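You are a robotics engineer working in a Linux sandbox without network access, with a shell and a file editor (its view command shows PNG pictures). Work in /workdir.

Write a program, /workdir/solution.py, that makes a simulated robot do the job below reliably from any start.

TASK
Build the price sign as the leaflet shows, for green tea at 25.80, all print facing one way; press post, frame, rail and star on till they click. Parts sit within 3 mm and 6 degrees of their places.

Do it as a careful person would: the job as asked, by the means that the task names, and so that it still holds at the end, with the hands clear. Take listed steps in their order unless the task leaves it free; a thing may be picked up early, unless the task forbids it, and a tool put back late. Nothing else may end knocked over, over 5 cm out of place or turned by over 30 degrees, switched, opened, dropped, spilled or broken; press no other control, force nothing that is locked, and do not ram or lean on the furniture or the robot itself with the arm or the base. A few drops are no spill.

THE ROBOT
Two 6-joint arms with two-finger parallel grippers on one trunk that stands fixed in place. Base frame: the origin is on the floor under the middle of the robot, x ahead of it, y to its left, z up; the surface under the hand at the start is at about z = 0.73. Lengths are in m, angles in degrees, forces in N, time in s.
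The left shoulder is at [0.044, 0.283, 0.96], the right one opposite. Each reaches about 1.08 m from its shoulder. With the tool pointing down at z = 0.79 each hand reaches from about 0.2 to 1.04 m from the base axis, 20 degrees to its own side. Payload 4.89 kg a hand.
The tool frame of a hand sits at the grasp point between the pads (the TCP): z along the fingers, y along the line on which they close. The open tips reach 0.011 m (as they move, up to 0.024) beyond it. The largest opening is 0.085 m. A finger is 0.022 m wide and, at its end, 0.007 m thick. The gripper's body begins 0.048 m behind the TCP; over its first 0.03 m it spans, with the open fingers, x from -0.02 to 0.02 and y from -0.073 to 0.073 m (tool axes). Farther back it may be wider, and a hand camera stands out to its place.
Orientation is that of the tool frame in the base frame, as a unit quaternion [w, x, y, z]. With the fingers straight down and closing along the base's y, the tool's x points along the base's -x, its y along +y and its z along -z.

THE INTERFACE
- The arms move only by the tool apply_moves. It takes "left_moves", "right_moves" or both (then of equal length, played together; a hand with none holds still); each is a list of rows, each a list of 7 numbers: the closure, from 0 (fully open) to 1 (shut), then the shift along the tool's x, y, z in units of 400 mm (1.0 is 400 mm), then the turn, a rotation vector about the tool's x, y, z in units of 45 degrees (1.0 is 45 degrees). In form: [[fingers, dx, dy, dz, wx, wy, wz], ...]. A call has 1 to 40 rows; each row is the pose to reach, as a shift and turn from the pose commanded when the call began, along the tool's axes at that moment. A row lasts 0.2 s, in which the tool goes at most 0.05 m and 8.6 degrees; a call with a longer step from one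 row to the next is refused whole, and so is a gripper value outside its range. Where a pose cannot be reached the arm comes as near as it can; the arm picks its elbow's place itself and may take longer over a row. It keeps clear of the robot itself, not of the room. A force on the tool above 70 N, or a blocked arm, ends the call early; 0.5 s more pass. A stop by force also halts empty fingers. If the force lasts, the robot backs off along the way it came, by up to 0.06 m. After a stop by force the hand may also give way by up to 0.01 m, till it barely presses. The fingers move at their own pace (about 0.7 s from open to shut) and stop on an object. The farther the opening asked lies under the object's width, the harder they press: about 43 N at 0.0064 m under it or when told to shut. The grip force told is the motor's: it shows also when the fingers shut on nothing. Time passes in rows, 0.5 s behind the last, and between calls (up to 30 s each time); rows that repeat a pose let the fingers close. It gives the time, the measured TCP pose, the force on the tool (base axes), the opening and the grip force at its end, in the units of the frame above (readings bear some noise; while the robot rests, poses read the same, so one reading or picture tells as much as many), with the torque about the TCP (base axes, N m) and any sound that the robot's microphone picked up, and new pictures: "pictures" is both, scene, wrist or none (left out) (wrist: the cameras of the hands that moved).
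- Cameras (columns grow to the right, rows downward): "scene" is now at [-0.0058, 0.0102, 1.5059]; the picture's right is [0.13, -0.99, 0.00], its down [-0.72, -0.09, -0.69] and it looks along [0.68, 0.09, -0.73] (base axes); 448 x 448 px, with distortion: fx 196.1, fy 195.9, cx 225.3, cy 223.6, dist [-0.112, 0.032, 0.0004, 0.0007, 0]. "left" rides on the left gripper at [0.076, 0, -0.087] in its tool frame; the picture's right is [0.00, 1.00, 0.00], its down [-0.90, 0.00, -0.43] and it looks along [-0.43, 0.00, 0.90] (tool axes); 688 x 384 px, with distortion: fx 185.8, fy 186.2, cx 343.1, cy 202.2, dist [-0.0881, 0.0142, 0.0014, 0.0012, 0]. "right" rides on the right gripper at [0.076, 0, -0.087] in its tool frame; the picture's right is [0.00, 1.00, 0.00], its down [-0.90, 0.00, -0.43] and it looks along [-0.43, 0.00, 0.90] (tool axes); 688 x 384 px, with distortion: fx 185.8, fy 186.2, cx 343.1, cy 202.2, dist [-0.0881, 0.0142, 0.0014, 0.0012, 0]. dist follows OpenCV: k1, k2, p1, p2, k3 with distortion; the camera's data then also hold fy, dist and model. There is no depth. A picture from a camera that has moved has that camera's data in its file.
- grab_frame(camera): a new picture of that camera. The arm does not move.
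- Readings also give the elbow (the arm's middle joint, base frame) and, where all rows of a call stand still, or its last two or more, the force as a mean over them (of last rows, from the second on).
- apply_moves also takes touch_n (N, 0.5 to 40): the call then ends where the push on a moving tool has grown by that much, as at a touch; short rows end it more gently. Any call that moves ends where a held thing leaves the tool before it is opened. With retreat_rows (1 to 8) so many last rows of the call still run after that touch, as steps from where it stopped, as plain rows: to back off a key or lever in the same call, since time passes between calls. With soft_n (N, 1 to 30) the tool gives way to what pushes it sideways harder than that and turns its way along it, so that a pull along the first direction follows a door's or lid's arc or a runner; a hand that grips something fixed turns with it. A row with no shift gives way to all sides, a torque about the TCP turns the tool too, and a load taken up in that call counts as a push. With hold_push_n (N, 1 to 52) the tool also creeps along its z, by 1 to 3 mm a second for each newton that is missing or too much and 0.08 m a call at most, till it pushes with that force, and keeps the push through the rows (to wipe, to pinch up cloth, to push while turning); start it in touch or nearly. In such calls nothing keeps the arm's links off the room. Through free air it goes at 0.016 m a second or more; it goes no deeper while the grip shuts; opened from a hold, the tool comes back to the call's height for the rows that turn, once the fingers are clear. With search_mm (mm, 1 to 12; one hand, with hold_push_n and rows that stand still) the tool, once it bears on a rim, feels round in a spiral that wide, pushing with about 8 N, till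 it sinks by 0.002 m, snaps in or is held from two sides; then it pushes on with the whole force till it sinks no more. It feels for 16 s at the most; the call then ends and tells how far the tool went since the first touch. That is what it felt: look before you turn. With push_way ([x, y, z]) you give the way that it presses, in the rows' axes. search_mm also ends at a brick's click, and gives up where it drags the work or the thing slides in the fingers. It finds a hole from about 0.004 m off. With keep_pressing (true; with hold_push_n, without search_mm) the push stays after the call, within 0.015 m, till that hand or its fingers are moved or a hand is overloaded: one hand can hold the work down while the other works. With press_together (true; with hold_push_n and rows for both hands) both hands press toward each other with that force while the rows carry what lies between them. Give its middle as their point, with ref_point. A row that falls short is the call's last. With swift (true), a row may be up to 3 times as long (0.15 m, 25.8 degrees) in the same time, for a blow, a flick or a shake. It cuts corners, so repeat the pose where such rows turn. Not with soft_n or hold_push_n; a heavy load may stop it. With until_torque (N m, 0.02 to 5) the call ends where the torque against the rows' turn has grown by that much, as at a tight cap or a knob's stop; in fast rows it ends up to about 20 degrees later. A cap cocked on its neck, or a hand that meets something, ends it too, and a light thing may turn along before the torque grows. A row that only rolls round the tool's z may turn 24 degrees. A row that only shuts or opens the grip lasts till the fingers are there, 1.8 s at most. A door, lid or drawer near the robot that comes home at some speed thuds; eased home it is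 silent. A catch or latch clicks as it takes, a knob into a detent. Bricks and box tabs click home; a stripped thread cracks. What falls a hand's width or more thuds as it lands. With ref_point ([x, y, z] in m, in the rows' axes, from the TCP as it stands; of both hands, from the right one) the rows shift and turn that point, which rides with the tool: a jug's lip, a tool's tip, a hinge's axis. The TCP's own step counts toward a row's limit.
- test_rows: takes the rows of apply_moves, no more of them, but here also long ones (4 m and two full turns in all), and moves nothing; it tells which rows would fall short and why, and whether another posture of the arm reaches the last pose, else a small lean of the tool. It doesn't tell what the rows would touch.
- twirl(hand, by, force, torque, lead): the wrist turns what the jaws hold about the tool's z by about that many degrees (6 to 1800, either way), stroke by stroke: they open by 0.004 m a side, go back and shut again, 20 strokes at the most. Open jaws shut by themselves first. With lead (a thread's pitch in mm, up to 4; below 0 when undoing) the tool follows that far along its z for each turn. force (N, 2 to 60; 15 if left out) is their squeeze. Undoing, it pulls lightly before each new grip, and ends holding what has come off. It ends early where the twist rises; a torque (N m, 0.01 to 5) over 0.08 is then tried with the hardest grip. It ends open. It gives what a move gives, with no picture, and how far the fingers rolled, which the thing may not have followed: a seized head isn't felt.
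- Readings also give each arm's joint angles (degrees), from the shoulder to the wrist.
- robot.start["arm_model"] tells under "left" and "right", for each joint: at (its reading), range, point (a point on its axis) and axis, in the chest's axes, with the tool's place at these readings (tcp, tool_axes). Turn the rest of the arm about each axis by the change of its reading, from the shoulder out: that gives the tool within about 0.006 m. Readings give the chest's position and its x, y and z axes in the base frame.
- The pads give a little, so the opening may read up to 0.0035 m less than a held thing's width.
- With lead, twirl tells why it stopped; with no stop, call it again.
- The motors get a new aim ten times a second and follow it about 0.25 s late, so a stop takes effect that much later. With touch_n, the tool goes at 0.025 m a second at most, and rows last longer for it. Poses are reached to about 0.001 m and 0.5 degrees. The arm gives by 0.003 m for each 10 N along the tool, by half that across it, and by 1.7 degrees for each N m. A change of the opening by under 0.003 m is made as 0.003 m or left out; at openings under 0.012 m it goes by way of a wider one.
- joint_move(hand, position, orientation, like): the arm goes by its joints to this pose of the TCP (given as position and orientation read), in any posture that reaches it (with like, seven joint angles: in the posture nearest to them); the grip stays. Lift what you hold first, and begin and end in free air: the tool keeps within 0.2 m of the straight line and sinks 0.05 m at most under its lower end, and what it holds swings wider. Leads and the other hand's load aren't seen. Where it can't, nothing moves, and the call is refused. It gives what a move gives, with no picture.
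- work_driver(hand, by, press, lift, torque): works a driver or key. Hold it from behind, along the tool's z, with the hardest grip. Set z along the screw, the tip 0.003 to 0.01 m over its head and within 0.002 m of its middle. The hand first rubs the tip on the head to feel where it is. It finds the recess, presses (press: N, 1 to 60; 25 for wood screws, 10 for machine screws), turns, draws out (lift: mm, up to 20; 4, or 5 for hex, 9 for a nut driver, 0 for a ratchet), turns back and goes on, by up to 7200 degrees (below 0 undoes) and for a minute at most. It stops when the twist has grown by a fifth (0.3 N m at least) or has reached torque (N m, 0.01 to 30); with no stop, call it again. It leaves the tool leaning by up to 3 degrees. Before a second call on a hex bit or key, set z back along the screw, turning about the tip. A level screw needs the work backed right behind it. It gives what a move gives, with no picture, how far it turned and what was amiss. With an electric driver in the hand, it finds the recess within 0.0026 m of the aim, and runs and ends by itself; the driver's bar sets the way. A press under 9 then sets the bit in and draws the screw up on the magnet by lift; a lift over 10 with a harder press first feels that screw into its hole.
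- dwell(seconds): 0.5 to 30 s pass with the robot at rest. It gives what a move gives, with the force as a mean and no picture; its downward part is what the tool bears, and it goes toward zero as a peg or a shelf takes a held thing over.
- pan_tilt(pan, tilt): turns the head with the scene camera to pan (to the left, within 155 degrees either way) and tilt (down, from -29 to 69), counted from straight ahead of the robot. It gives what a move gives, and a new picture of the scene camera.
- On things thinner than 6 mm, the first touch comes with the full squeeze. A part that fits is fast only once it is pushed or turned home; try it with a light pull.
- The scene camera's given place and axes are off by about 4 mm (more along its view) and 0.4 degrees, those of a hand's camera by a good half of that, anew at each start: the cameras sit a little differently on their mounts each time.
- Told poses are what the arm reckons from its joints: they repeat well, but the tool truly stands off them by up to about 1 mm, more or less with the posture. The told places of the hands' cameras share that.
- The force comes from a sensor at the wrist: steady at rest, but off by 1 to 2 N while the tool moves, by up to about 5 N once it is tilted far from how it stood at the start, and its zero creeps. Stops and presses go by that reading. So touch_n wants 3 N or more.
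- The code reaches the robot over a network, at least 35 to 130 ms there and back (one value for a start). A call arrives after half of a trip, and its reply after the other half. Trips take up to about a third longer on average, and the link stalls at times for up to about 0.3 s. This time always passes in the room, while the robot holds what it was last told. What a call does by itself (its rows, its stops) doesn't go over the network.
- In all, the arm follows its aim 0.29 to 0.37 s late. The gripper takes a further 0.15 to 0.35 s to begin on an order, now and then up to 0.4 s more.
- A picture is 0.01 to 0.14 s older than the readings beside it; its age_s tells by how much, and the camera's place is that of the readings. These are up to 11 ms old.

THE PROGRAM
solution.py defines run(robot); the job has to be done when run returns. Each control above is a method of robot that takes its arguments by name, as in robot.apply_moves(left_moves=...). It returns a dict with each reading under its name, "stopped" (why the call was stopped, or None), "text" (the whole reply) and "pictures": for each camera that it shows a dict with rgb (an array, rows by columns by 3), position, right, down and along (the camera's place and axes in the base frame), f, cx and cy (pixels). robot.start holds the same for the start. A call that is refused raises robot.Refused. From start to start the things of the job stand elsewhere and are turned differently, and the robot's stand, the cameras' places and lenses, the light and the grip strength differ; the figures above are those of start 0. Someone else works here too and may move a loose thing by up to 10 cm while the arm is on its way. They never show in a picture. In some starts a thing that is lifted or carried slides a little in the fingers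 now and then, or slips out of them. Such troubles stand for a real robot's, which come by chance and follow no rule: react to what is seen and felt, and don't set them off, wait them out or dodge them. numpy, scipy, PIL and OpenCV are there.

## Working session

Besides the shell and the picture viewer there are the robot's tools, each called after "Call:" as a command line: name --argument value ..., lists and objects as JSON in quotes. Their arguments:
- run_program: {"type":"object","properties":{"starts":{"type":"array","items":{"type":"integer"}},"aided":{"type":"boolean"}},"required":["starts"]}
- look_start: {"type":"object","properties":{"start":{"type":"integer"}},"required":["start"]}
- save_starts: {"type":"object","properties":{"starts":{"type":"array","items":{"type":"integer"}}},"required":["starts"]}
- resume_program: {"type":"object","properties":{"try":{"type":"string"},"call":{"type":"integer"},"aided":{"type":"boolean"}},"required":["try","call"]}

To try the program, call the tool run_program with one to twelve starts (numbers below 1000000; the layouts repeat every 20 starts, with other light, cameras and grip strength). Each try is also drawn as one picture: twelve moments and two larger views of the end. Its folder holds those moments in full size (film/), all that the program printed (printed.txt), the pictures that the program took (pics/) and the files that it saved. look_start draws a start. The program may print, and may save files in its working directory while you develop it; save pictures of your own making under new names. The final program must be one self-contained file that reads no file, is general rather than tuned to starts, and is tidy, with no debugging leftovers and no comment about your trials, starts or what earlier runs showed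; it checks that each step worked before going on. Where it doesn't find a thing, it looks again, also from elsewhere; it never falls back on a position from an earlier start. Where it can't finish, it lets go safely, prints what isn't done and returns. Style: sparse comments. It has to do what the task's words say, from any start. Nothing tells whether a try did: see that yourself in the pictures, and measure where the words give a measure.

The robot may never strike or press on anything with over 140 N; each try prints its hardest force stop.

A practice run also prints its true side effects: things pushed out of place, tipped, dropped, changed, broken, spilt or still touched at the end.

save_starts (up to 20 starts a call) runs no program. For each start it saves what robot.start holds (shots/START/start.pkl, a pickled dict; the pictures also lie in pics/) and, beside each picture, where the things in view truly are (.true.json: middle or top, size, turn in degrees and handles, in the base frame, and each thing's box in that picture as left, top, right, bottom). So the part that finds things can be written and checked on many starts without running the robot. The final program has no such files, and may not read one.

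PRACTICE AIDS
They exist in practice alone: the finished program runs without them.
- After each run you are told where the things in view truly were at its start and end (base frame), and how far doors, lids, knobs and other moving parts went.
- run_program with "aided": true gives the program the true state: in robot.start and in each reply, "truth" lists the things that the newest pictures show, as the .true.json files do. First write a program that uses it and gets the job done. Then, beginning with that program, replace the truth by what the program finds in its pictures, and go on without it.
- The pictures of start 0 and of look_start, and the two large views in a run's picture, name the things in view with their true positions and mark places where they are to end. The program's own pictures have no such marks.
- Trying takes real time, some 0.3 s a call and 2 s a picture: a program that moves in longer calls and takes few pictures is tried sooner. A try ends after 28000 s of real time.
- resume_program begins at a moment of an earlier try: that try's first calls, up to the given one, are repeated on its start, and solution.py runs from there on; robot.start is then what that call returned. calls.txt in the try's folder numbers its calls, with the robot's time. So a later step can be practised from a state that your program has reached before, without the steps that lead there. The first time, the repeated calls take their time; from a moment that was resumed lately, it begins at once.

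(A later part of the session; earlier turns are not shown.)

```bash
cd /workdir && cat src/g_job.py
```

```text
# ---------------------------------------------------------------- the job

class Grip:
    """A way to hold a part: the tool's pose in the part's frame, and the width between the pads.
    It is given by the tips' deepest point (mm). With a roll the hand comes in askew, and the pads turn the part."""

    def __init__(self, tips, width, tilt=0, flip=0, cost=0.0, axes=np.eye(4), roll=0):
        self.width, self.cost = width * MM, cost
        ends = mm(*tips) @ axes @ mm(z=11 * abs(np.sin(np.radians(tilt)))) @ turn("y", tilt) @ DOWN @ turn("z", 180 * flip)
        self.T = ends @ shift(z=-tip(self.width))
        self.approach = ends @ shift(z=-0.003) @ turn("x", roll) @ shift(z=0.003 - tip(self.width))


def make_grips():
    """The grips with which each part can be put in its place."""

    def family(tips, width, tilts=(0, 12, -12, 24, -24), cost=0.0, **more):
        return [Grip(tips, width, t, flip, cost + abs(t) / 20, **more) for t in tilts for flip in (0, 1)]

    grips = {"foot": family((0, 0, 16), 30.7) + family((0, 0, 16), 30.7, axes=turn("z", 90)),
             "post": [Grip((8 - 11 * np.cos(np.radians(t)), 0, 52 - 11 * np.sin(np.radians(t))), 20, -t, flip,
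                           abs(t - 45) / 20 + 0.3 * (1 - flip)) for t in (45, 35, 55, 65) for flip in (0, 1)],
             "frame": family((0, 14, 68), 15.2),
             "card": family((0, 0, 38), 4),
             "rail": family((0, 0, 4), 23),
             "star": family((0, 0, 36), 6)}
    for roll in (8, -8, 15, -15):
        grips["rail"] += family((0, 0, 4 + abs(roll) / 4), 23, (0,), abs(roll) / 12, roll=roll)
    for mark in PRICE:
        grips[mark] = [g for x in (0, 8, -8) if mark != "." or x == 0
                       for g in family((x, 0, 40), 6, (0, 10, -10), abs(x) / 20)]
    return {name: [g for g in grips[name] if fingers_fit(name, g, g.width + 0.02)] for name in grips}


def pinches(name, down=None):
    """All sorts of grips on a part, cheaper near its middle; if a way is given, those that point roughly along it."""
    thing, found = THINGS[name], []
    middle = np.average(thing.solid.c, axis=0, weights=thing.solid.h.prod(1)) / MM
    for c, h, jaws in zip(thing.holds.c / MM, thing.holds.h / MM, thing.jaws):
        for y, z in itertools.product(np.eye(3)[["xyz".index(a) for a in jaws]], np.r_[np.eye(3), -np.eye(3)]):
            x = np.cross(y, z)
            if not x.any() or h @ y > 39:
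                continue
            span, depth = h @ abs(x), 2 * h @ abs(z)
            places = np.unique(np.r_[np.clip((middle - c) @ x + np.array([0, 15, -15, 30, -30, 55, -55, 95, -95]), 4 - span, span - 4),
                                     [span + 2, -span - 2] * int(span < 35)])
            for along, bite, tilt in itertools.product(places, (17, 10, 5.2, 3.3), (0, 25, -25, 50, -50)):
                way = -z * np.cos(np.radians(tilt)) - x * np.sin(np.radians(tilt))
                if bite < depth + 4 and (down is None or way @ down > 0.45):
                    tips = c + along * x + (depth / 2 - bite) * z
                    brink = (along * np.sign(tilt) > span - 12 >= -4) + (abs(along) > span) + (h @ y > 35)
                    cost = np.linalg.norm(tips - middle) / 60 + 4 / min(bite, depth) + abs(tilt) / min(5 * bite, 50) + brink
                    found += [Grip(tips, 2 * h @ y, tilt, flip, cost, pose(R=np.c_[x, y, z])) for flip in (0, 1)]
    return found


def fingers_fit(name, grip, width):
    """Whether the fingers, this far open, pass a part on their way to a grip, and close on nothing else of it."""
    solid, opened = THINGS[name].solid, hand_boxes(width).skin(0.006)
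    margin = min(0.0028, 0.4 * (width - grip.width))
    return (solid.distance(apply(grip.T, hand_boxes(grip.width + 0.002).skin(0.006))).min() > 0
            and all(solid.distance(apply(grip.approach @ shift(z=-d), opened)).min() > margin for d in (0, 0.02, 0.04)))


def room_between(first, width, second):
    """The gap that is left while one hand closes in for the second grip and the other, so wide, leaves the first.
    There is none if they would have to face each other."""
    if first[:3, 2] @ second.approach[:3, 2] < -0.77:
        return 0.0
    leaving, coming = hand_boxes(width + 0.009), hand_boxes(min(second.width + 0.02, OPEN)).skin(0.009)
    return min(leaving.at(first @ shift(z=-a)).distance(apply(second.approach @ shift(z=-b), coming)).min()
               for a, b in ((0, 0), (0, 0.025), (0, 0.05), (0.025, 0), (0.05, 0)))


class Step:
    """Where a part goes on the first of its guides, how deep it goes in, and whether it clicks."""

    def __init__(self, name, guides, place, depth, clicks=False, turns=(0,)):
        self.name, self.guides, self.depth, self.clicks = name, guides, depth * MM, clicks
        self.places = [place @ turn("z", a) for a in turns]


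def make_steps():
    tiles = [Step(mark, ["frame"], mm(x, -16, 24), 18.5) for mark, x in zip(PRICE, (TILE_EDGES[1:] + TILE_EDGES[:-1]) / 2)]
    return [Step("post", ["foot"], mm(z=12), 21, True, (0, 90, 180, 270)),
            Step("frame", ["foot", "post"], mm(z=72), 16, True),
            *sorted(tiles, key=lambda step: step.name != "."),
            Step("card", ["frame"], mm(0, 14, 87.5), 58.5),
            Step("rail", ["frame"], mm(0, 14, 135.5), 11, True, (0, 180)),
            Step("star", ["frame", "rail"], mm(0, 14, 151.5), 12, True)]


GRIPS, STEPS = make_grips(), make_steps()
BACK_OFF = 0.05
ATTITUDES = Rotation.random(500, random_state=1).as_matrix()


class Handler(Bench):
    """Takes loose things, passes them from hand to hand and sets them down."""

    def opening(self, hand, name, grip):
        """The opening with which the hand can close in on a part, or None."""
        goal = self.poses[name] @ grip.approach
        if apply(goal, hand_boxes(grip.width).skin(1.0))[:, 2].min() < TABLE + 0.0003:
            return None
        if self.arms[hand].solve(raised(goal, 0.04)) is None or self.gauge(hand, grip.width, [name])(goal) < 0.0003:
            return None
        for spare in (0.02, 0.011, 0.006)[:3 if name in self.stray else 2]:
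            width = min(grip.width + spare, OPEN)
            clearance = self.gauge(hand, width, [name])
            if (all(clearance(goal @ shift(z=-d)) > 0.0005 + d / 12 for d in (0.0, 0.015, 0.03, BACK_OFF))
                    and fingers_fit(name, grip, width)):
                return width
        return None

    def delivers(self, hand, name, grip, width, targets, rise):
        """Whether the hand, with this grip, can lower a part to one of the targets from so far above and let go."""
        clearance = self.gauge(hand, width + 0.008, [name], loaded=False)
        return any(all(clearance(raised(goal, d)) > 0.001 for d in np.linspace(0, rise, 4))
                   and clearance(goal @ shift(z=-BACK_OFF)) > 0.001 for goal in (T @ grip for T in targets))

    def final_grips(self, hand, name, targets, rise):
        return [g for g in GRIPS[name] if self.delivers(hand, name, g.T, g.width, targets, rise)]

    def effort(self, hand, T, grip):
        """The cost of a grip on a part at T; grips like one that has missed cost more."""
        goal = T @ grip.approach
        missed = sum(np.linalg.norm(goal[:3, 3] - M[:3, 3]) < 0.025 and abs(goal[:3, 1] @ M[:3, 1]) > 0.8 for M in self.missed)
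        return grip.cost + self.strain(hand, goal) + 1.5 * missed

    def plan(self, name, targets, rise):
        """The easiest hand, grip and opening for taking a part straight to one of the targets."""
        T = self.poses[name]
        options = [(self.effort(h, T, g) + self.strain(h, P @ g.T), h, g, P) for h in HANDS for g in GRIPS[name] for P in targets]
        for _, hand, grip, target in cheapest(options):
            width = self.opening(hand, name, grip)
            if width and self.delivers(hand, name, grip.T, grip.width, [target], rise):
                return hand, grip, width
        return None

    def plan_any(self, name, targets, rise):
        """The easiest hand, grip and opening for picking a part up at all, best so that the other hand can take it."""
        T, grips = self.poses[name], pinches(name, -self.poses[name][2, :3])
        finals = {h: self.final_grips(h, name, targets, rise) for h in HANDS}
        flips = [F for F in (THINGS[name].flips if name in self.unread else [np.eye(4)]) if F[1, 1] > 0]
        plans = []
        for cost, hand, grip in cheapest([(self.effort(h, T, g), h, g) for h in HANDS for g in grips]):
            if len(plans) >= 25 or plans and cost > min(p[0] for p in plans):
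                break
            width = self.opening(hand, name, grip)
            if width:
                onward = [any(room_between(F @ grip.T, grip.width, g) > 0.008 for g in finals[OTHER[hand]]) for F in flips]
                plans.append((cost + 2 * (1 - np.mean(onward)) + 0.01 / (width - grip.width), hand, grip, width))
        return cheapest(plans)[0][1:] if plans else None

    def close_up(self, name, hand, again):
        """Looks at a part from near by: from its front if it stands in its place, else from several sides."""
        centre, T = self.middle(name), self.poses[name]
        distance = 0.17 + 0.5 * np.ptp(THINGS[name].skin, axis=0).max() / 2
        if name in self.stray or again:
            views = self.look_round(spaced(apply(T, THINGS[name].skin), 30), distance, 2, [name], again)
        else:
            outward = np.degrees(np.arctan2(centre[1] - 0.4 * SIDE[hand], centre[0]))
            facing = outward + wrap(2 * (np.degrees(np.arctan2(T[1, 1], T[0, 1])) - outward)) / 2 * (abs(T[2, 1]) < 0.7)
            yaws = sorted(facing + np.arange(-60, 61, 20), key=lambda a: abs(a - facing) + 0.7 * abs(a - outward))
            self.fingers(hand, OPEN)
            views = self.glance(hand, self.vantage(hand, centre, distance, yaws, 38))
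        spread = leeway(5, 5, 4, 6, 6, 6) if name in self.stray else leeway(5, 5, 3, 2, 2, 4)
        found = [(self.refit(name, views, spread), self.poses[name])]
        for y in (0, 14) if name == "frame" else ():
            found += [(self.refit(name, views, start=T @ mm(y=y) @ turn("z", 180) @ mm(y=-y)) - 0.05, self.poses[name])]
        quality, self.poses[name] = max(found, key=lambda f: f[0])
        if not quality > 0:
            self.mistaken.append((name, centre))
            raise Trouble(f"the {name} is not where it was")
        if name in self.unread:
            self.read_print(name, views)
        elif name == "rail":
            self.poses[name] = tab_side(self.poses[name], views, self.standing([name]))
        elif name in FRONTS and not again and print_match(name, self.poses[name], views[0], self.standing([name])) < -0.06:
            raise Trouble(f"the print of the {name} is not where it was")
        elif name in GLYPHS:
            scores = np.max([digit_scores(view, self.poses[name]) for view in views], axis=0)
            if scores.max() > max(scores[list(GLYPHS).index(name)] + 0.05, 0.6):
                raise Trouble(f"another tile stands in the place of the {name}")
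        self.home[name] = self.poses[name]
        return views

    def pinch(self, name, hand, grip, width):
        """Closes in on a part and grips it. For one that lies flat the bevelled tips must go right down."""
        goal, fallen = self.poses[name] @ grip.approach, name in self.stray and not self.holder(name)
        self.line(hand, goal @ shift(z=-BACK_OFF + 0.01))
        self.line(hand, goal @ shift(z=0.002 * fallen), 0.005, touch_n=6)
        if apart(self.tool[hand], goal)[0] < 0.003:
            self.fingers(hand, 0.0)
            if -0.004 - 0.06 * grip.width < self.width[hand] - grip.width < 0.003 and self.width[hand] > EMPTY:
                self.held[hand] = (name, grip.T @ twist(untwist(inv(goal) @ self.tool[hand]) * [1, 0, 1, 0, 1, 0]))
                return
            self.fingers(hand, width)
        self.line(hand, goal @ shift(z=-BACK_OFF))
        self.missed += [goal] * fallen
        raise Trouble(f"the grip on the {name} missed")

    def pushes(self, name):
        """Free pushes on a part, first those that leave the most room round it: the tips' start and their shift."""
        points, others, found = apply(self.poses[name], THINGS[name].skin), self.standing([name]), []
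        flat = np.c_[points[:, :2], np.full(len(points), TABLE + 0.004)]
        least = min(others.distance(points).min(), 0) - 0.002
        for yaw, aside, length in itertools.product(range(0, 360, 15), (0, 0.03, -0.03), (0.025, 0.05, 0.1)):
            lane = shift(*points.mean(0)[:2]) @ turn("z", yaw) @ shift(y=aside)
            met = [p for p in apply(inv(lane), points) if abs(p[1]) < 0.011]
            way = lane[:3, 0] * length
            inside = np.all(np.abs((flat + way)[:, :2] - self.area.mean(1)) < np.ptp(self.area, axis=1) / 2 - 0.01)
            if met and inside and all(others.distance(points + s * way).min() > least for s in (0.25, 0.5, 0.75, 1)):
                x, _, z = min(met, key=lambda p: p[0])
                room = min(others.distance(flat + way).min(), 0.04)
                found.append((0.1 * (length + abs(aside)) - room, lane @ shift(x - 0.018, 0, max(z - 0.008, TABLE + 0.001)),
                              lane[:3, 0] * (length + 0.007)))
        return [push[1:] for push in cheapest(found)]

    def nudge(self, name):
        """Pushes a fallen part that cannot be pinched toward open table, with the shut fingers."""
        gauges = {h: (self.gauge(h, 0.0), self.gauge(h, 0.0, [name])) for h in HANDS}
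        for (start, way), tilt, hand, yaw in itertools.product(self.pushes(name), (0, 30, -30), HANDS, (0, 90, 180, 270)):
            T = start @ turn("z", yaw) @ mm(z=abs(tilt) / 5) @ turn("y", tilt) @ DOWN @ shift(z=-tip(0))
            (whole, rest), back = gauges[hand], shift(z=-BACK_OFF)
            if (all(whole(P) > 0.0005 for P in between(T, T @ back, 0.02, 5) + [T])
                    and all(rest(shift(*s * way) @ P) > 0.0005 for s in (0.25, 0.5, 0.75, 1) for P in (T, T @ back))):
                self.fingers(hand, 0.0)
                self.travel(hand, T @ back)
                self.line(hand, T, 0.005, touch_n=6)
                self.line(hand, shift(*way) @ self.tool[hand], 0.005, touch_n=8)
                self.line(hand, self.tool[hand] @ back)
                return

    def pick_up(self, name, targets, rise, again):
        plan = self.plan(name, targets, rise)
        views = self.close_up(name, plan[0] if plan else self.nearest_hand(name), again)
        plan = self.plan(name, targets, rise) or self.plan_any(name, targets, rise)
        if not plan or again == 4 and name in self.stray:
            if again and name in self.stray:
                self.nudge(name)
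            raise Trouble(f"no way to take the {name}")
        hand, grip, width = plan
        self.fingers(hand, width)
        self.travel(hand, self.poses[name] @ grip.approach @ shift(z=-BACK_OFF))
        view, others = self.look(hand), self.standing([name], True)
< truncated lines 250-353 >
...oxes(self.width[hand]).at(self.held[hand][1])
            looks = [T for T in looks if np.mean(own.hits((T @ MOUNT)[:3, 3], face[::7]) > 1) > 0.5
                     and own.distance(apply(T, hand_boxes(OPEN).skin(0.01))).min() > 0.015][:10]
            k = self.meet(hand, looks, OPEN) if name in self.unread else None
            if k is not None:
                self.travel(other, self.carried(hand) @ looks[k])
                self.measure(hand, [self.look(other), self.look(hand)])
        if name in self.unread:
            raise Trouble(f"the print on the {name} cannot be read")

    def hand_over(self, hand, targets, rise):
        """Passes the held part to the other hand, in a final grip or in one from which it can be passed back."""
        (name, grip), other = self.held[hand], OTHER[hand]
        gap = lambda g: room_between(grip, self.width[hand], g)
        options = [(g.cost - 100 * min(gap(g), 0.02), g) for g in self.final_grips(other, name, targets, rise) if gap(g) > 0.005]
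        grips = [g for _, g in cheapest(options)]
        if not grips:
            finals = self.final_grips(hand, name, targets, rise)
            grips = list(itertools.islice((g for g in sorted(pinches(name), key=lambda g: g.cost)
                                           if gap(g) > 0.008 and fingers_fit(name, g, min(g.width + 0.02, OPEN))
                                           and any(room_between(g.T, g.width, f) > 0.008 for f in finals)), 4))
        grips = [g for g in grips if g.width == grips[0].width][:8]
        width = min(grips[0].width + 0.02, OPEN) if grips else OPEN
        k = self.meet(hand, [g.approach for g in grips], width)
        if k is None:
            raise Trouble(f"the other hand cannot take the {name}")
        grip = grips[k]
        self.travel(other, self.carried(hand) @ grip.approach @ shift(z=-2 * BACK_OFF))
        views = [self.look(hand), self.look(other)]
        self.measure(hand, views)
        self.line(other, self.carried(hand) @ grip.approach @ shift(z=-BACK_OFF), 0.015)
        self.measure(hand, views + [self.look(other)])
        self.pinch(name, other, grip, width)
        self.let_go(hand)
        self.park(hand)
        return other

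    def fetch(self, name, targets, rise, again):
        """Gets a part into a hand that can bring it to one of the targets."""
        hand = self.holder(name) or self.pick_up(name, targets, rise, again)
        if name in self.unread:
            self.show_print(hand, again)
        for _ in range(3):
            grip = self.held[hand][1]
            if (any(close(g.T, grip, 0.02, 20) for g in GRIPS[name])
                    and self.delivers(hand, name, grip, self.width[hand], targets, rise)):
                return hand
            hand = self.hand_over(hand, targets, rise)
        raise Trouble(f"no good grip on the {name}")


class Job(Handler):
    """Puts the sign together."""

    def site(self):
        """A free place for the sign, where both hands reach it and see its two faces."""
        others = self.standing(["foot"])
        room = Boxes.spans([(-130, 130, -75, 75, 20, 100)]).skin(0.02)
        places = [shift(x, y, TABLE) @ turn("z", 180) for x in np.arange(max(self.area[0, 0] + 0.13, 0.38), 0.6, 0.01)
                  for y in np.arange(-0.1, 0.16, 0.01)]
        return max(places, key=lambda T: min(others.distance(apply(T, room)).min(), 0.07)
                   - 0.1 * abs(T[1, 3] - 0.02) - 0.1 * abs(T[0, 3] - 0.45))

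    def set_foot(self, again):
        site = self.site()
        if self.holder("foot") or not close(self.poses["foot"], site, 0.02, 10):
            self.set_down(self.fetch("foot", [site], 0.04, again), site)
        for hand in HANDS:
            self.fingers(hand, OPEN)
            if not self.calibrate(hand):
                raise Trouble("the foot is not where it was")
            self.park(hand)
        self.built.append("foot")

    def find_sign(self):
        name = "frame" if "frame" in self.built else "foot"
        before, centre, views = self.poses[name], self.middle(name), []
        for again in range(2):
            views += self.look_about(centre, self.built, again)
            T = self.search(name, views, centre[:2, None] + [-0.15, 0.15], [before],
                            stances=[shift(z=before[2, 3] - TABLE)], skip=self.built)
            if T is not None:
                for part in self.built:
                    self.poses[part] = T @ inv(before) @ self.poses[part]
                return
        raise Trouble("the sign is lost")

    def witness(self, hand, target, beside, again):
        """Puts the free hand where its camera sees the sign, along the line on which the other hand closes."""
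        easy = -60 * SIDE[hand]
        self.fingers(hand, OPEN)
        along = easy + wrap(2 * (heading(beside @ turn("z", 90)) - easy)) / 2
        yaws = np.roll(sorted(along + np.arange(-60, 61, 20), key=lambda a: abs(a - along) + 0.5 * abs(a - easy))[:5], -again)
        for pitch in (60, 45):
            if self.reaches(hand, self.vantage(hand, target, 0.25, yaws, pitch, beside)):
                return
        raise Trouble("no view of the sign")

    def aligner(self, step, hand):
        """A function that measures the held part and the sign together, with both hands' cameras, and tells
        whether the part showed."""
        sign, grip = {name: self.poses[name] for name in self.built}, self.held[hand][1]
        pivot = pose(self.middle(step.guides[0]))
        pads = shift(z=tip(self.width[hand]) - 0.008)
        moved = lambda x: pivot @ twist(x[:6]) @ inv(pivot)
        slid = lambda x: pads @ twist(x[6:12]) @ inv(pads) @ inv(grip)
        level = 0.2 if step.guides[0] == "foot" else 0.7
        spread = np.r_[leeway(3, 3, 1.5, level, level, 2), leeway(4, 0.5, 8, 0.5, 4, 0.5), leeway(1, 1, 2, 0.15, 0.15, 0.15)]
        last, count = np.zeros(18), 1 + len(step.guides)
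        merit = lambda x, quality: mean(quality[::count]) + 0.3 * mean(quality) - 2 * abs(x[8] - last[8])

        def align():
            own, other = self.look(hand), self.look(OTHER[hand])
            tool, items = self.tool[hand], []
            for view, camera in ((own, lambda x: inv(own.T)), (other, lambda x: inv(other.T @ twist(x[12:])))):
                items.append((view, THINGS[step.name].shape, lambda x, c=camera: c(x) @ tool @ slid(x)))
                items += [(view, THINGS[n].shape, lambda x, c=camera, T=sign[n]: c(x) @ moved(x) @ T) for n in step.guides]
            others = self.standing(step.guides, True)
            x, quality = adjust(items, spread, others, 10.0, last.copy())
            for down, tilt in ((5, 0), (10, 0), (15, 0), (20, 0), (-6, 0), (0, 7), (0, -7)):
                if not quality[::count].min() > 0.75:
                    guess = np.r_[x[:6], leeway(0, 0, down, 0, tilt, 0), x[12:]]
                    x, quality = max((x, quality), adjust(items, spread, others, 6.0, guess), key=lambda f: merit(*f))
            part, *guides = quality[count:]
            if not np.nanmax(guides + [0]) > SEEN:
                raise SignMoved("the sign is not where it was")
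            if not part > SEEN:
                x[6:12] = last[6:12]
            last[:] = x
            self.poses.update({name: moved(x) @ T for name, T in sign.items()})
            self.held[hand] = (step.name, inv(slid(x)))
            return part > SEEN

        return align

    def clicked(self):
        return any("snap" in sound or "click" in sound for sound in self.heard)

    def push(self, hand, force, **options):
        self.follow(hand, [self.tool[hand]] * 4, hold_push_n=force, push_way=(-self.tool[hand][2, :3]).tolist(), **options)

    def press_home(self, hand, forces):
        """Pushes harder and harder till it clicks."""
        height = self.tool[hand][2, 3]
        for force in forces:
            if not self.clicked() and self.tool[hand][2, 3] > height - 0.005:
                self.push(hand, force)

    def insert(self, step, hand, again):
        """Lowers the held part into its place and lets go of it there."""
        name, guide = step.name, step.guides[0]
        place = min(step.places, key=lambda P: self.strain(hand, self.poses[guide] @ P @ self.held[hand][1]))
        seat = lambda: self.poses[guide] @ place
        above = lambda height: raised(seat() @ self.held[hand][1], height)
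        short = lambda: self.tool[hand][2, 3] - above(0)[2, 3]
        top = max(apply(self.poses[n], THINGS[n].skin)[:, 2].max() for n in self.built)
        self.travel(hand, above(max(step.depth, top - seat()[2, 3]) + 0.02))
        target = apply(raised(seat(), step.depth + 0.01), THINGS[name].skin.mean(0))
        self.witness(OTHER[hand], target, above(step.depth / 2), again)
        align = self.aligner(step, hand)
        seen = align()
        self.heard.clear()
        for attempt in range(3):
            for _ in range(3):
                hover = step.depth + (0.006 if seen else 0.02)
                self.line(hand, above(max(short(), hover)), 0.01)
                self.line(hand, above(hover), 0.02)
                before, seen_before, seen = above(0), seen, align()
                if seen == seen_before and close(before, above(0), 0.002, 1.5):
                    break
            if not seen and not again:
                raise Trouble(f"the {name} does not show in the hand")
            self.settle(hand, above(step.depth + (0.004 if seen else 0.018)))
            touched = self.line(hand, above(-0.01), 0.003, touch_n=6)
            self.note("touch", step, hand, above(0))  # dev
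            if touched and short() > 0.004 and attempt:
                self.push(hand, 10, search_mm=3 + attempt)
                self.note("search", step, hand, above(0))  # dev
            if touched and short() < 0.004:
                break
            self.line(hand, raised(self.tool[hand], step.depth + 0.006 - short()), 0.006)
        else:
            raise Trouble(f"the {name} does not go in")
        if step.clicks:
            self.press_home(hand, (15, 22) if name == "post" else (15, 22, 32, 42, 50))
            self.note("pushed", step, hand, above(0))  # dev
        self.let_go(hand)
        self.poses[name] = self.poses[guide] @ step.places[0]

    def press_on_top(self, name):
        """Presses a part that sits in its place home, with the shut fingers."""
        top = self.poses[name] @ (mm(0, 14, 87) if name == "frame" else shift(z=THINGS[name].skin[:, 2].max()))
        options = [(h, top @ DOWN @ shift(z=-tip(0)) @ turn("z", a)) for h in HANDS for a in (0, 90, 180, 270)]
        options = [(h, T) for h, T in options if self.gauge(h, 0.0)(raised(T, 0.01)) > 0.002]
        if options:
            hand, T = min(options, key=lambda o: self.strain(*o))
            self.fingers(hand, 0.0)
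            self.travel(hand, raised(T, 0.02))
            if self.line(hand, raised(T, -0.005), 0.003, touch_n=6):
                self.press_home(hand, (25, 35, 45, 52))
            self.line(hand, raised(T, 0.04))

    def shows(self, name, view):
        """Whether a picture shows a part in its place on the sign."""
        quality = fit(THINGS[name].shape, self.poses[name], [view], leeway(1, 1, 1, 2, 2, 1),
                      self.standing([name], True), 4.0, False)[1]
        return not quality[0] < SEEN

    def mount_part(self, step, again):
        name, targets = step.name, [self.poses[step.guides[0]] @ place for place in step.places]
        if self.holder(name) or not any(close(self.poses[name], T, 0.004, 6) for T in targets):
            hand = self.fetch(name, targets, step.depth + 0.02, again)
            self.insert(step, hand, again)
            if not self.shows(name, self.look(OTHER[hand])):
                raise Trouble(f"the {name} did not stay in its place")
        if step.clicks and not self.clicked():
            self.press_on_top(name)
            if not self.clicked() and again < 2:
                raise Trouble(f"the {name} did not click")
            self.doubts += [f"no click was heard from the {name}"] * (not self.clicked())
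        self.built.append(name)

    def persist(self, name, action):
        """Tries a step several times, each time finding anew what was not where it should be."""
        lost, failures = None, 0
        for _ in range(16):
            try:
                if isinstance(lost, SignMoved):
                    self.find_sign()
                elif self.holder(name) and failures == 3:
                    self.stray.add(name)
                    self.put_away(self.holder(name))
                if lost and not self.holder(name):
                    self.find_again(name, failures)
                return action(failures)
            except (Trouble, self.robot.Refused) as trouble:
                lost, failures = trouble, 0 if isinstance(trouble, Dropped) else failures + 1
                if failures > 6:
                    break
        raise Trouble(lost)

    def sort_tiles(self, again):
        if not self.read_tiles(again):
            raise Trouble("the tiles cannot be read")

    def prepare(self):
        self.survey()
        self.persist("foot", self.set_foot)
        self.persist("full rack", self.sort_tiles)

    def build(self):
        self.prepare()
        for step in STEPS:
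            self.heard.clear()
            self.persist(step.name, lambda again: self.mount_part(step, again))
        self.inspect()

    def inspect(self):
        """Looks the finished sign over from its front."""
        frame, views = self.poses["frame"], []
        hand, yaw = "left" if frame[1, 1] < 0 else "right", heading(frame) + 90
        self.park(OTHER[hand])
        self.fingers(hand, OPEN)
        for x in (-60, 60):
            views += self.glance(hand, self.vantage(hand, apply(frame, (x * MM, 0, 0.11)), 0.2, yaw + np.array([0, 20, -20]), 60))
        items = [(v, THINGS["frame"].shape, lambda x, v=v: inv(v.T) @ frame @ twist(x)) for v in views]
        x = adjust(items, leeway(3, 3, 2, 1, 1, 2), self.standing(["frame"], True))[0]
        for name in FRONTS:
            T = frame @ twist(x) @ inv(frame) @ self.poses[name]
            self.note2(name, T, views)  # dev
            if name in GLYPHS:
                right = any(digit_scores(v, T).argmax() == list(GLYPHS).index(name) for v in views)
            else:
                right = any(print_match(name, T, v, self.standing([name], True)) > 0 for v in views)
            if not right:
                self.doubts.append(f"the print of the {name} was not seen on the sign's front")

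    def clear_hands(self):
        for loaded, hand in itertools.product((True, False), HANDS):
            try:
                if loaded and self.held[hand]:
                    self.put_away(hand, [self.home[self.held[hand][0]]])
                elif not loaded:
                    self.park(hand)
            except (Trouble, self.robot.Refused) as trouble:
                self.doubts.append(str(trouble))
```

```bash
cd /workdir && sed -n 248,356p src/g_job.py; cat src/z_main.py
```

```text
        self.travel(hand, self.poses[name] @ grip.approach @ shift(z=-BACK_OFF))
        view, others = self.look(hand), self.standing([name], True)
        if fit(THINGS[name].shape, self.poses[name], [view], leeway(3, 3, 2, 2, 2, 3), others, 10.0, False)[1][0] < 0.6 * SEEN:
            if not again % 2:
                raise Trouble(f"the {name} is not where it was")
        self.refit(name, views + [view], leeway(2, 2, 2, 1.5, 1.5, 2), ends=False)
        self.pinch(name, hand, grip, width)
        self.slots.pop(name, None)
        clearance, T = self.gauge(hand), self.tool[hand]
        rise = max((0.035, 0.02, 0.008), key=lambda d: min(clearance(raised(T, d)), 0.003)) if name in self.stray else 0.035
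        self.line(hand, raised(T, rise), 0.01)
        return hand

    def let_go(self, hand):
        name = self.held[hand][0]
        self.poses[name] = self.carried(hand)
        self.held[hand] = None
        self.fingers(hand, self.width[hand] + 0.009)
        self.line(hand, self.tool[hand] @ shift(z=-BACK_OFF), 0.015)

    def set_down(self, hand, target):
        name, grip = self.held[hand]
        self.travel(hand, raised(target @ grip, 0.04))
        self.line(hand, raised(target @ grip, 0.022), 0.01)
        self.line(hand, raised(target @ grip, -0.008), 0.004, touch_n=6)
        self.let_go(hand)
        self.poses[name] = target

    def open_spots(self):
        """Points of the table, in reach of both hands, that have little standing near them."""
        spots = np.stack(np.meshgrid(np.arange(max(self.area[0, 0] + 0.13, 0.38), 0.72, 0.02),
                                     np.arange(-0.3, 0.31, 0.02), [TABLE]), -1).reshape(-1, 3)
        room = np.minimum(self.standing().distance(spots + [0, 0, 0.03]), 0.12) - 0.1 * np.abs(spots[:, 1])
        chosen = []
        for spot in spots[np.argsort(-room)]:
            if len(chosen) < 3 and all(np.linalg.norm(spot - other) > 0.12 for other in chosen):
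                chosen.append(spot)
        return chosen

    def put_away(self, hand, targets=()):
        """Sets down what the hand holds: at one of the targets, or else on an open part of the table."""
        (name, grip), targets = self.held[hand], list(targets)
        for spot, yaw in itertools.product(self.open_spots(), (0, 90, -90, 45, -45)):
            T = turn("z", yaw) @ DOWN @ inv(grip)
            points = apply(T, THINGS[name].skin)
            targets.append(shift(*spot - [*points[:, :2].mean(0), min(points[:, 2].min(), -tip(0) - 0.002)]) @ T)
        clearance = self.gauge(hand)
        for target in targets:
            above = raised(target @ grip, 0.04)
            if (self.delivers(hand, name, grip, self.width[hand], [target], 0.04) and clearance(above) > 0.01
                    and self.route(hand, above)):
                return self.set_down(hand, target)
        raise Trouble(f"no place to set the {name} down")

    def meet(self, hand, partners, width):
        """Brings the held part over open table, such that the other hand, so far open, can reach one of these
        poses relative to it. Gives the number of that pose, or None."""
        (name, grip), other = self.held[hand], OTHER[hand]
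        self.park(other)
        places = [raised(shift(*spot), height) for spot in self.open_spots() for height in (0.16, 0.25, 0.34)]
        centred, options = shift(*-THINGS[name].skin.mean(0)), []
        for (k, partner), R in itertools.product(enumerate(partners), ATTITUDES):
            ways = np.array([R @ grip[:3, 2], R @ partner[:3, 2]])
            if ways[:, 2].max() < 0.3 and ways[:, 0].min() > -0.5 and SIDE[hand] * (ways[0, 1] - ways[1, 1]) < 0.3:
                for P in (place @ pose(R=R) @ centred for place in places):
                    cost = self.strain(hand, P @ grip) + self.strain(other, P @ partner) + ways.sum(0) @ (-0.3, 0, 0.7)
                    options.append((cost + 2 * abs(P[1, 3]) + 2 * P[2, 3] + 0.1 * k, k, P))
        mine, theirs, failures = self.gauge(hand), self.gauge(other, width), 0
        backs = [shift(z=-d) for d in (0, BACK_OFF, 2 * BACK_OFF)]
        for _, k, P in cheapest(options)[:400]:
            if all(mine(P @ grip @ B) > 0.03 and theirs(P @ partners[k] @ B) > 0.025 for B in backs):
                beside = self.gauge(other, width, [name], P @ grip)
                if all(beside(P @ partners[k] @ B) > 0.004 for B in backs):
                    if self.reaches(hand, P @ grip):
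                        self.fingers(other, width)
                        return k
                    failures += 1
                    if failures > 3:
                        break
        return None

    def measure(self, hand, views):
        """Finds how the held part sits in the hand."""
        name = self.held[hand][0]
        pads, found = self.tool[hand] @ shift(z=tip(self.width[hand]) - 0.008), []
        for angle in (0, 12, -12, 25, -25, 45, -45):
            start = pads @ turn("y", angle) @ inv(pads) @ self.carried(hand)
            found.append((self.refit(name, views, leeway(4, 4, 4, 4, 4, 4), start, False) - abs(angle) / 300, self.poses[name]))
            if found[0][0] > 0.45:
                break
        quality, self.poses[name] = max(found, key=lambda f: f[0])
        if not quality > 0:
            raise Trouble(f"the {name} does not show in the hand")
        if name in self.unread:
            self.read_print(name, [view for view in views if view.hand != hand])
        self.held[hand] = (name, inv(self.poses[name]) @ self.tool[hand])

    def show_print(self, hand, again):
        """Holds a part up to the other hand's camera, to learn which way round it is."""
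        name, other = self.held[hand][0], OTHER[hand]
        face = FRONTS[name][0]
        distance = 0.16 + 0.2 * np.ptp(face, axis=0).max()
        for side in np.roll([90, -90], again):
            looks = [pose(face.mean(0)) @ turn("x", side) @ aimed((0, 0, 0), distance, yaw, pitch)
                     for pitch in (20, -20, 40, -38) for yaw in (0, 90, 180, 270)]
            own = hand_boxes(self.width[hand]).at(self.held[hand][1])
            looks = [T for T in looks if np.mean(own.hits((T @ MOUNT)[:3, 3], face[::7]) > 1) > 0.5
                     and own.distance(apply(T, hand_boxes(OPEN).skin(0.01))).min() > 0.015][:10]
            k = self.meet(hand, looks, OPEN) if name in self.unread else None


def run(robot):
    job = Job(robot)
    try:
        job.build()
    except (Trouble, robot.Refused) as trouble:
        missing = [step.name for step in STEPS if step.name not in job.built]
        print(f"Stopped: {trouble}. Not fitted: {', '.join(missing)}.")
    job.clear_hands()
    for doubt in job.doubts:
        print(f"In doubt: {doubt}.")
```

```bash
cd /workdir && cat src/f_bench.py
```

```text
# ---------------------------------------------------------------- finding the things

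GLYPHS = {"0": "00000ff03ff83efc3c7c3c3c3c3c3c3c3c3c3c3c3c3c3c3c3c3c3c3c3c7c3e7c3ffc1ff807e00000",
          "2": "03c01ff03ff83ffc7c7c7c7c7c7c387c007c00f800f001e003c007800f001f003f003ffc3ffc3ffc",
          "3": "03c01ff83ffc3f7c3e3c003c007c01fc01f801f8007c003c3c3c3c3c3c7c3e7c1ff80ff000000000",
          "5": "1ff83ffc3ffc3e003c003e003ff03ff83efc1c7c003c003c003c3c3c3c3c3e3c3ffc1ff80ff00000",
          "6": "00000ff01ff83ef83c7c3c383c003c003fe03ff83ffc3cfc3c7c3c3c3c3c3c3c3e7c1ff81ff003c0",
          "8": "00000ff81ff83f7c3e3c3c3c3c7c1efc1ff81ff83f7c3e3c3c3c3c3c3c3c3c7c3efc1ff80ff00000",
          "9": "01801ff03ff83ef83c7c7c7c7c7c7c7c7e7c3ffc3ffc0ffc007c007c3c7c3c783ff83ff00fe00000"}
SEEN, FOUND = 0.3, 0.45


def digit_scores(view, T):
    """How well the front of a tile at T matches each digit."""
    x, z = np.meshgrid((np.arange(48) - 23.5) * 0.75, 34.5 - (np.arange(50) - 24.5))
    rgb = sample(view.rgb, view.project(apply(T, np.stack([x, np.full_like(x, -3), z], -1) * MM))) + 3
    ink = ramp(rgb[..., 1] / rgb[..., 0], 0.85, 0.2).astype(np.float32)
    scores = []
    for code in GLYPHS.values():
        bits = np.unpackbits(np.frombuffer(bytes.fromhex(code), np.uint8)).reshape(20, 16)
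        glyph = cv2.GaussianBlur(np.kron(bits, np.ones((2, 2))).astype(np.float32), (0, 0), 1.0)
        scores.append(cv2.matchTemplate(ink, glyph, cv2.TM_CCOEFF_NORMED).max())
    return np.array(scores)


def print_match(name, T, view, others):
    """Above 0 if a picture shows the print on the front of a part at T, below 0 if it shows none, else 0."""
    points, printed = FRONTS[name]
    points, eye = apply(T, points), view.T[:3, 3]
    uv = view.project(points)
    seen = view.within(uv) & (Boxes.join([others, view.hidden]).hits(eye, points) > 1)
    if unit(points.mean(0) - eye) @ T[:3, 1] < 0.35 or min(seen[printed].mean(), seen[~printed].mean()) < 0.35:
        return 0.0
    tone, printed = np.log(sample(view.rgb, uv[seen]) + 10), printed[seen]
    tone -= np.median(tone[~printed], axis=0)
    ink = ramp(-tone.mean(1) if name == "yuan" else np.ptp(tone, axis=1), 0.22, 0.5)
    return ink[printed].mean() - 1.5 * ink[~printed].mean() - 0.12


def arrow_contrast(views, T, others):
    """How much brighter the place of the foot's arrow is than the plate opposite."""
    points = apply(T, np.array([(0, -42, 8.6), (0, 42, 8.6)]) * MM)
    total = 0.0
    for v in views:
        uv = v.project(points)
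        if v.within(uv).all() and (Boxes.join([others, v.hidden]).hits(v.T[:3, 3], points) > 1).all():
            total -= np.diff(sample(v.rgb, uv).mean(1))[0]
    return total


def tab_side(T, views, others):
    """The rail's pose T, or the same upside down if the pictures show no red where its tab would be."""

    def missing(T):
        tab, total = THINGS["rail"].solid.pick([1]).grown(-0.002).at(T).skin(0.002), 0.0
        for v in views:
            uv = v.project(tab)
            seen = v.within(uv) & (Boxes.join([others, v.hidden]).hits(v.T[:3, 3], tab) > 1)
            total += np.mean(seen * (1 - likeness(sample(v.rgb, uv), "red")))
        return total

    over = T @ mm(z=15.7) @ turn("x", 180)
    return over if missing(T) > missing(over) + 0.15 else T


class Bench(Rig):
    """Finds the things on the table and keeps track of them."""

    def measure_table(self):
        x, y = np.arange(0.1, 1.3, 0.005), np.arange(-0.9, 1.0, 0.005)
        points = np.stack(np.meshgrid(x, y, [TABLE], indexing="ij"), -1)[:, :, 0]
        scene = self.look("scene")
        top = likeness(sample(scene.rgb, scene.project(points)), "table") > 0.5
        top = cv2.morphologyEx(top.astype(np.uint8), cv2.MORPH_OPEN, np.ones((5, 5)))
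        rows, columns = np.flatnonzero(top.sum(1) > 50), np.flatnonzero(top.sum(0) > 30)
        if not len(rows) or not len(columns):
            raise Trouble("the table is not in view")
        self.area = np.array([x[rows[[0, -1]]], y[columns[[0, -1]]]])
        near, far, right, left = self.area.ravel() / MM
        self.room = Boxes.spans([(near - 10, far, right, left, 600, TABLE / MM), (far + 10, far + 300, -900, 900, 0, 2000),
                                 (0, far, left + 10, left + 300, 0, 2000), (near, far, right - 90, right - 400, 0, 1100)])

    def overview(self, again=0):
        """Pictures of the whole table from both hands."""
        near, middle = self.area[0, 0], self.area[1].mean()
        views = []
        for hand in HANDS:
            s = SIDE[hand]
            for x, y, z, yaw, pitch in ((0.13, 0.22, 1.06, 0, 42), (0.33, 0.3, 1.14, 0, 18), (0.4, 0.22, 1.14, -80, 15)):
                for back in np.arange(0, 0.2, 0.02):
                    eye = (near + x - back, middle + s * (y - 0.08 * again), z)
                    T = aimed(eye, 0, s * (yaw + 25 * again), pitch)
                    if self.arms[hand].solve(T) is not None:
                        views += self.glance(hand, T)
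                        break
            self.park(hand)
        return views

    def reaches(self, hand, T):
        try:
            if T is not None:
                self.travel(hand, T)
        except Dropped:
            raise
        except Trouble:
            return False
        return T is not None

    def glance(self, hand, T):
        """A list of the one picture taken from T; empty if the hand cannot get there."""
        return [self.look(hand)] if self.reaches(hand, T) else []

    def search(self, name, views, area=None, hints=(), thing=None, stances=None, skip=(), loose=False, least=FOUND):
        """Looks for a thing in these pictures: at the hinted poses, in its stances and, if it is loose, in any
        attitude. Gives its pose, or None."""
        thing, skip = thing or THINGS[name], [name, *skip]
        scenery = [(THINGS[n], T) for n, T in self.poses.items() if n not in skip and not self.holder(n)]
        survey = Survey(views, self.area if area is None else area, self.area, scenery)
        guesses = [(0.45, T) for T in hints] + survey.candidates(thing, stances or thing.stances, thing.headings, 6)
        if loose and name not in ("foot", "post"):
            for colour in [*thing.colours] + ["bright", "ivory"] * (name == "yuan"):
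                guesses += survey.tumbled(thing, colour, 6)
        known, found = self.standing(skip), []
        spread = leeway(5, 5, 4, 6, 6, 6) if loose else leeway(8, 8, 3, 2, 2, 5)
        for score, T in guesses:
            T, quality = fit(thing.shape, T, views, spread, known)
            centre = apply(T, thing.skin.mean(0))
            wrong = sum(n == name and np.linalg.norm(centre - place) < 0.015 for n, place in self.mistaken)
            found.append((0.6 * score + better_half(quality), wrong, T))
        self.scores = np.round([f[0] for f in found], 2)  # dev
        found = [(score - 0.2 * wrong, T) for score, wrong, T in found if score > least]
        if not found:
            return None
        T = max(found, key=lambda f: f[0])[1]
        if name == "foot" and arrow_contrast(views, T, Boxes.join([known, thing.solid.pick([1]).at(T)])) < 0:
            T = T @ turn("z", 180)
        return tab_side(T, views, known) if name == "rail" else T

    def survey(self):
        for hand in HANDS:
            self.park(hand)
        self.measure_table()
        names = ["leaflet", "frame", "full rack", "card rack", "rail", "foot", "card", "star", "star rack", "post",
                 "frame rest"]
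        views = []
        for again in range(3):
            views += self.overview(again)
            for name in names:
                hints = [self.poses["card rack"] @ mm(0, 25, 8)] if name == "card" and "card rack" in self.poses else []
                T = None if name in self.poses else self.search(name, views, hints=hints)
                if T is not None:
                    self.poses[name] = T
            if len(self.poses) == len(names):
                return
        missing = [name for name in names if name not in self.poses and name not in ("leaflet", "star rack", "frame rest")]
        if missing:
            raise Trouble("not found on the table: " + ", ".join(missing))

    def middle(self, name):
        return apply(self.poses[name], THINGS[name].skin.mean(0))

    def refit(self, name, views, spread=leeway(5, 5, 3, 2, 2, 4), start=None, ends=True):
        """Sharpens a thing's pose. Gives how well the pictures bear it out, or 0 if one from outside the hand
        that holds it does not."""
        thing, others = THINGS[name], self.standing([name], True)
        T, quality = fit(thing.shape, self.poses[name] if start is None else start, views, spread, others, 10.0, ends)
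        level = thing.at_rest(T)
        if level is not None:
            level, steady = fit(thing.shape, level, views, leeway(3, 3, 0.3, 0.2, 0.2, 3), others, 6.0, ends)
            if mean(steady) > mean(quality) - 0.06:
                T, quality = level, steady
        if mean(quality) < SEEN or any(q < 0.6 * SEEN and v.hand != self.holder(name) for q, v in zip(quality, views)):
            return 0.0
        self.poses[name] = T
        return mean(quality)

    def calibrate(self, hand):
        """Finds how the camera sits on its hand, from pictures of the foot taken all round."""
        s, centre = SIDE[hand], self.middle("foot")
        views = []
        for yaws, pitch in (((-90, -70), 55), ((-150, -130), 30), ((0, -20), 45), ((80, 60, 40), 25)):
            views += self.glance(hand, self.vantage(hand, centre, 0.2, s * np.array(yaws), pitch))
        foot, shape = self.poses["foot"], THINGS["foot"].shape
        items = [(v, shape, lambda x, v=v: inv(v.tool @ MOUNT @ twist(x[6:])) @ foot @ twist(x[:6])) for v in views]
        x, quality = adjust(items, np.r_[leeway(5, 5, 0.05, 0.02, 0.02, 3), leeway(2, 2, 3, 0.25, 0.25, 0.25)],
                            self.standing(["foot"], True), 12.0)
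        if len(views) < 3 or not np.all(quality > SEEN):
            return False
        self.mount[hand], self.poses["foot"] = MOUNT @ twist(x[6:]), foot @ twist(x[:6])
        if arrow_contrast(views, self.poses["foot"], THINGS["foot"].solid.pick([1]).at(foot)) < 0:
            self.poses["foot"] = self.poses["foot"] @ turn("z", 180)
        return True

    def read_tiles(self, again):
        """Tells the tiles in their rack apart by their print."""
        rack = self.poses["full rack"]
        hand, yaw = self.nearest_hand("full rack"), heading(rack) + 90
        views = []
        for x in (-70, 70):
            target = apply(rack @ mm(x, 30, 80), (0, 0, 0))
            views += self.glance(hand, self.vantage(hand, target, 0.2, (yaw, yaw + 15, yaw - 15), 50 - 6 * again))
        if not views or not self.refit("full rack", views):
            return False
        rack = self.poses["full rack"]
        unread = [slot for slot in RACK_SLOTS if slot[3] is None]
        scores = np.array([np.max([digit_scores(v, rack @ mm(*slot[:3])) for v in views], axis=0) for slot in unread])
        slots, digits = linear_sum_assignment(-scores)
        if scores[slots, digits].min() < 0.6:
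            return False
        self.slots = {list(GLYPHS)[d]: unread[s] for s, d in zip(slots, digits)}
        self.slots.update({slot[3]: slot for slot in RACK_SLOTS if slot[3]})
        self.place_rack(self.poses.pop("full rack"))
        return True

    def place_rack(self, T):
        self.poses["tile rack"] = T
        self.poses.update({mark: T @ mm(*slot[:3]) for mark, slot in self.slots.items()})

    def nearest_hand(self, name):
        return "left" if self.middle(name)[1] > 0 else "right"

    def look_round(self, points, distance, count, skip=(), again=0):
        """Pictures of these points from several sides, chosen so that none of them stays hidden."""
        others, options = self.standing(skip), []
        free = [hand for hand in HANDS if not self.held[hand]]
        for hand in free:
            self.fingers(hand, OPEN)
            clearance = self.gauge(hand)
            for yaw in np.arange(0, 360, 20) + 7 * again:
                for pitch, farther in ((18, 0), (35, 0), (48, 0), (62, 0), (18, 0.09), (40, 0.09)):
                    T = aimed(points.mean(0), distance + farther, yaw, pitch)
                    if clearance(T) > 0.018:
                        cost = abs(pitch - (35, 50, 20)[again % 3]) / 250 + farther + 0.1 * self.strain(hand, T)
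                        options.append((others.hits((T @ MOUNT)[:3, 3], points) > 1, cost, yaw, hand, T))
        chosen, wanted = [], np.ones(len(points))
        while options and len(chosen) < count:
            seen, _, yaw, hand, T = max(options, key=lambda o: np.average(o[0], weights=wanted) - o[1])
            chosen.append((hand, self.arms[hand].solve(T)[5], T))
            wanted[seen] *= 0.4
            options = [o for o in options if abs(wrap(o[2] - yaw)) > 55]
        views = []
        for hand, _, T in sorted(chosen, key=lambda c: c[:2]):
            if OTHER[hand] in free:
                self.park(OTHER[hand])
            views += self.glance(hand, T)
        return views

    def look_about(self, centre, skip, again):
        """Pictures of the table round a point."""
        patch = Boxes([(*centre[:2], TABLE + 0.015)], [(0.1, 0.1, 1e-4)]).skin(0.02)
        return self.look_round(patch, 0.3, 4, skip, again)

    def read_print(self, name, views):
        """Turns a part's pose the way round in which its print shows, or else the way that is not ruled out."""
        poses, others = [self.poses[name] @ F for F in THINGS[name].flips], self.standing([name])
        scores = np.array([max((print_match(name, T, v, others) for v in views), key=abs, default=0) for T in poses])
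        second, best = np.sort(scores)[-2:]
        if best > 0.12 and best > second + 0.1:
            self.unread.discard(name)
        self.poses[name] = poses[scores.argmax()]

    def find_rack(self, name, views):
        """Finds a part's rack anew, and takes along what stands in it."""
        rack = RACKS[name]
        before = self.poses[rack]
        tiles = rack == "tile rack"
        thing, riders = (tile_rack(self.slots.values()), self.slots) if tiles else (None, [name])
        T = self.search(rack, views, before[:2, 3:] + [-0.15, 0.15], [before], thing, skip=riders)
        if T is not None:
            self.poses[rack] = T
            if tiles:
                self.place_rack(T)
            self.home[name] = T @ inv(before) @ self.home[name]

    def find_again(self, name, again):
        """Finds a thing that is not where it was: moved, alone or with its rack, or dropped."""
        last, centre, views = self.poses[name], self.middle(name), []
        self.home.setdefault(name, last)
        for sweep, least in enumerate((0.8, 0.7, FOUND)):
            views += self.look_about(centre, [name], again + sweep) if sweep < 2 else self.overview(again % 3)
            if RACKS.get(name) in self.poses and np.linalg.norm((self.middle(RACKS[name]) - centre)[:2]) < 0.22:
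                self.find_rack(name, views)
            hints = [self.home[name], last]
            T = self.search(name, views, centre[:2, None] + [-0.18, 0.18] if sweep < 2 else None, hints,
                            loose=name != "full rack", least=least)
            if T is not None:
                known = [T @ F for F in THINGS[name].flips for hint in hints if close(T @ F, hint, 0.012, 12)]
                self.poses[name] = known[0] if known else T
                if not known or name in self.stray:
                    self.stray.add(name)
                    self.unread |= {name} & set(FRONTS)
                    self.slots.pop(name, None)
                return
        raise Trouble(f"the {name} is lost")
```

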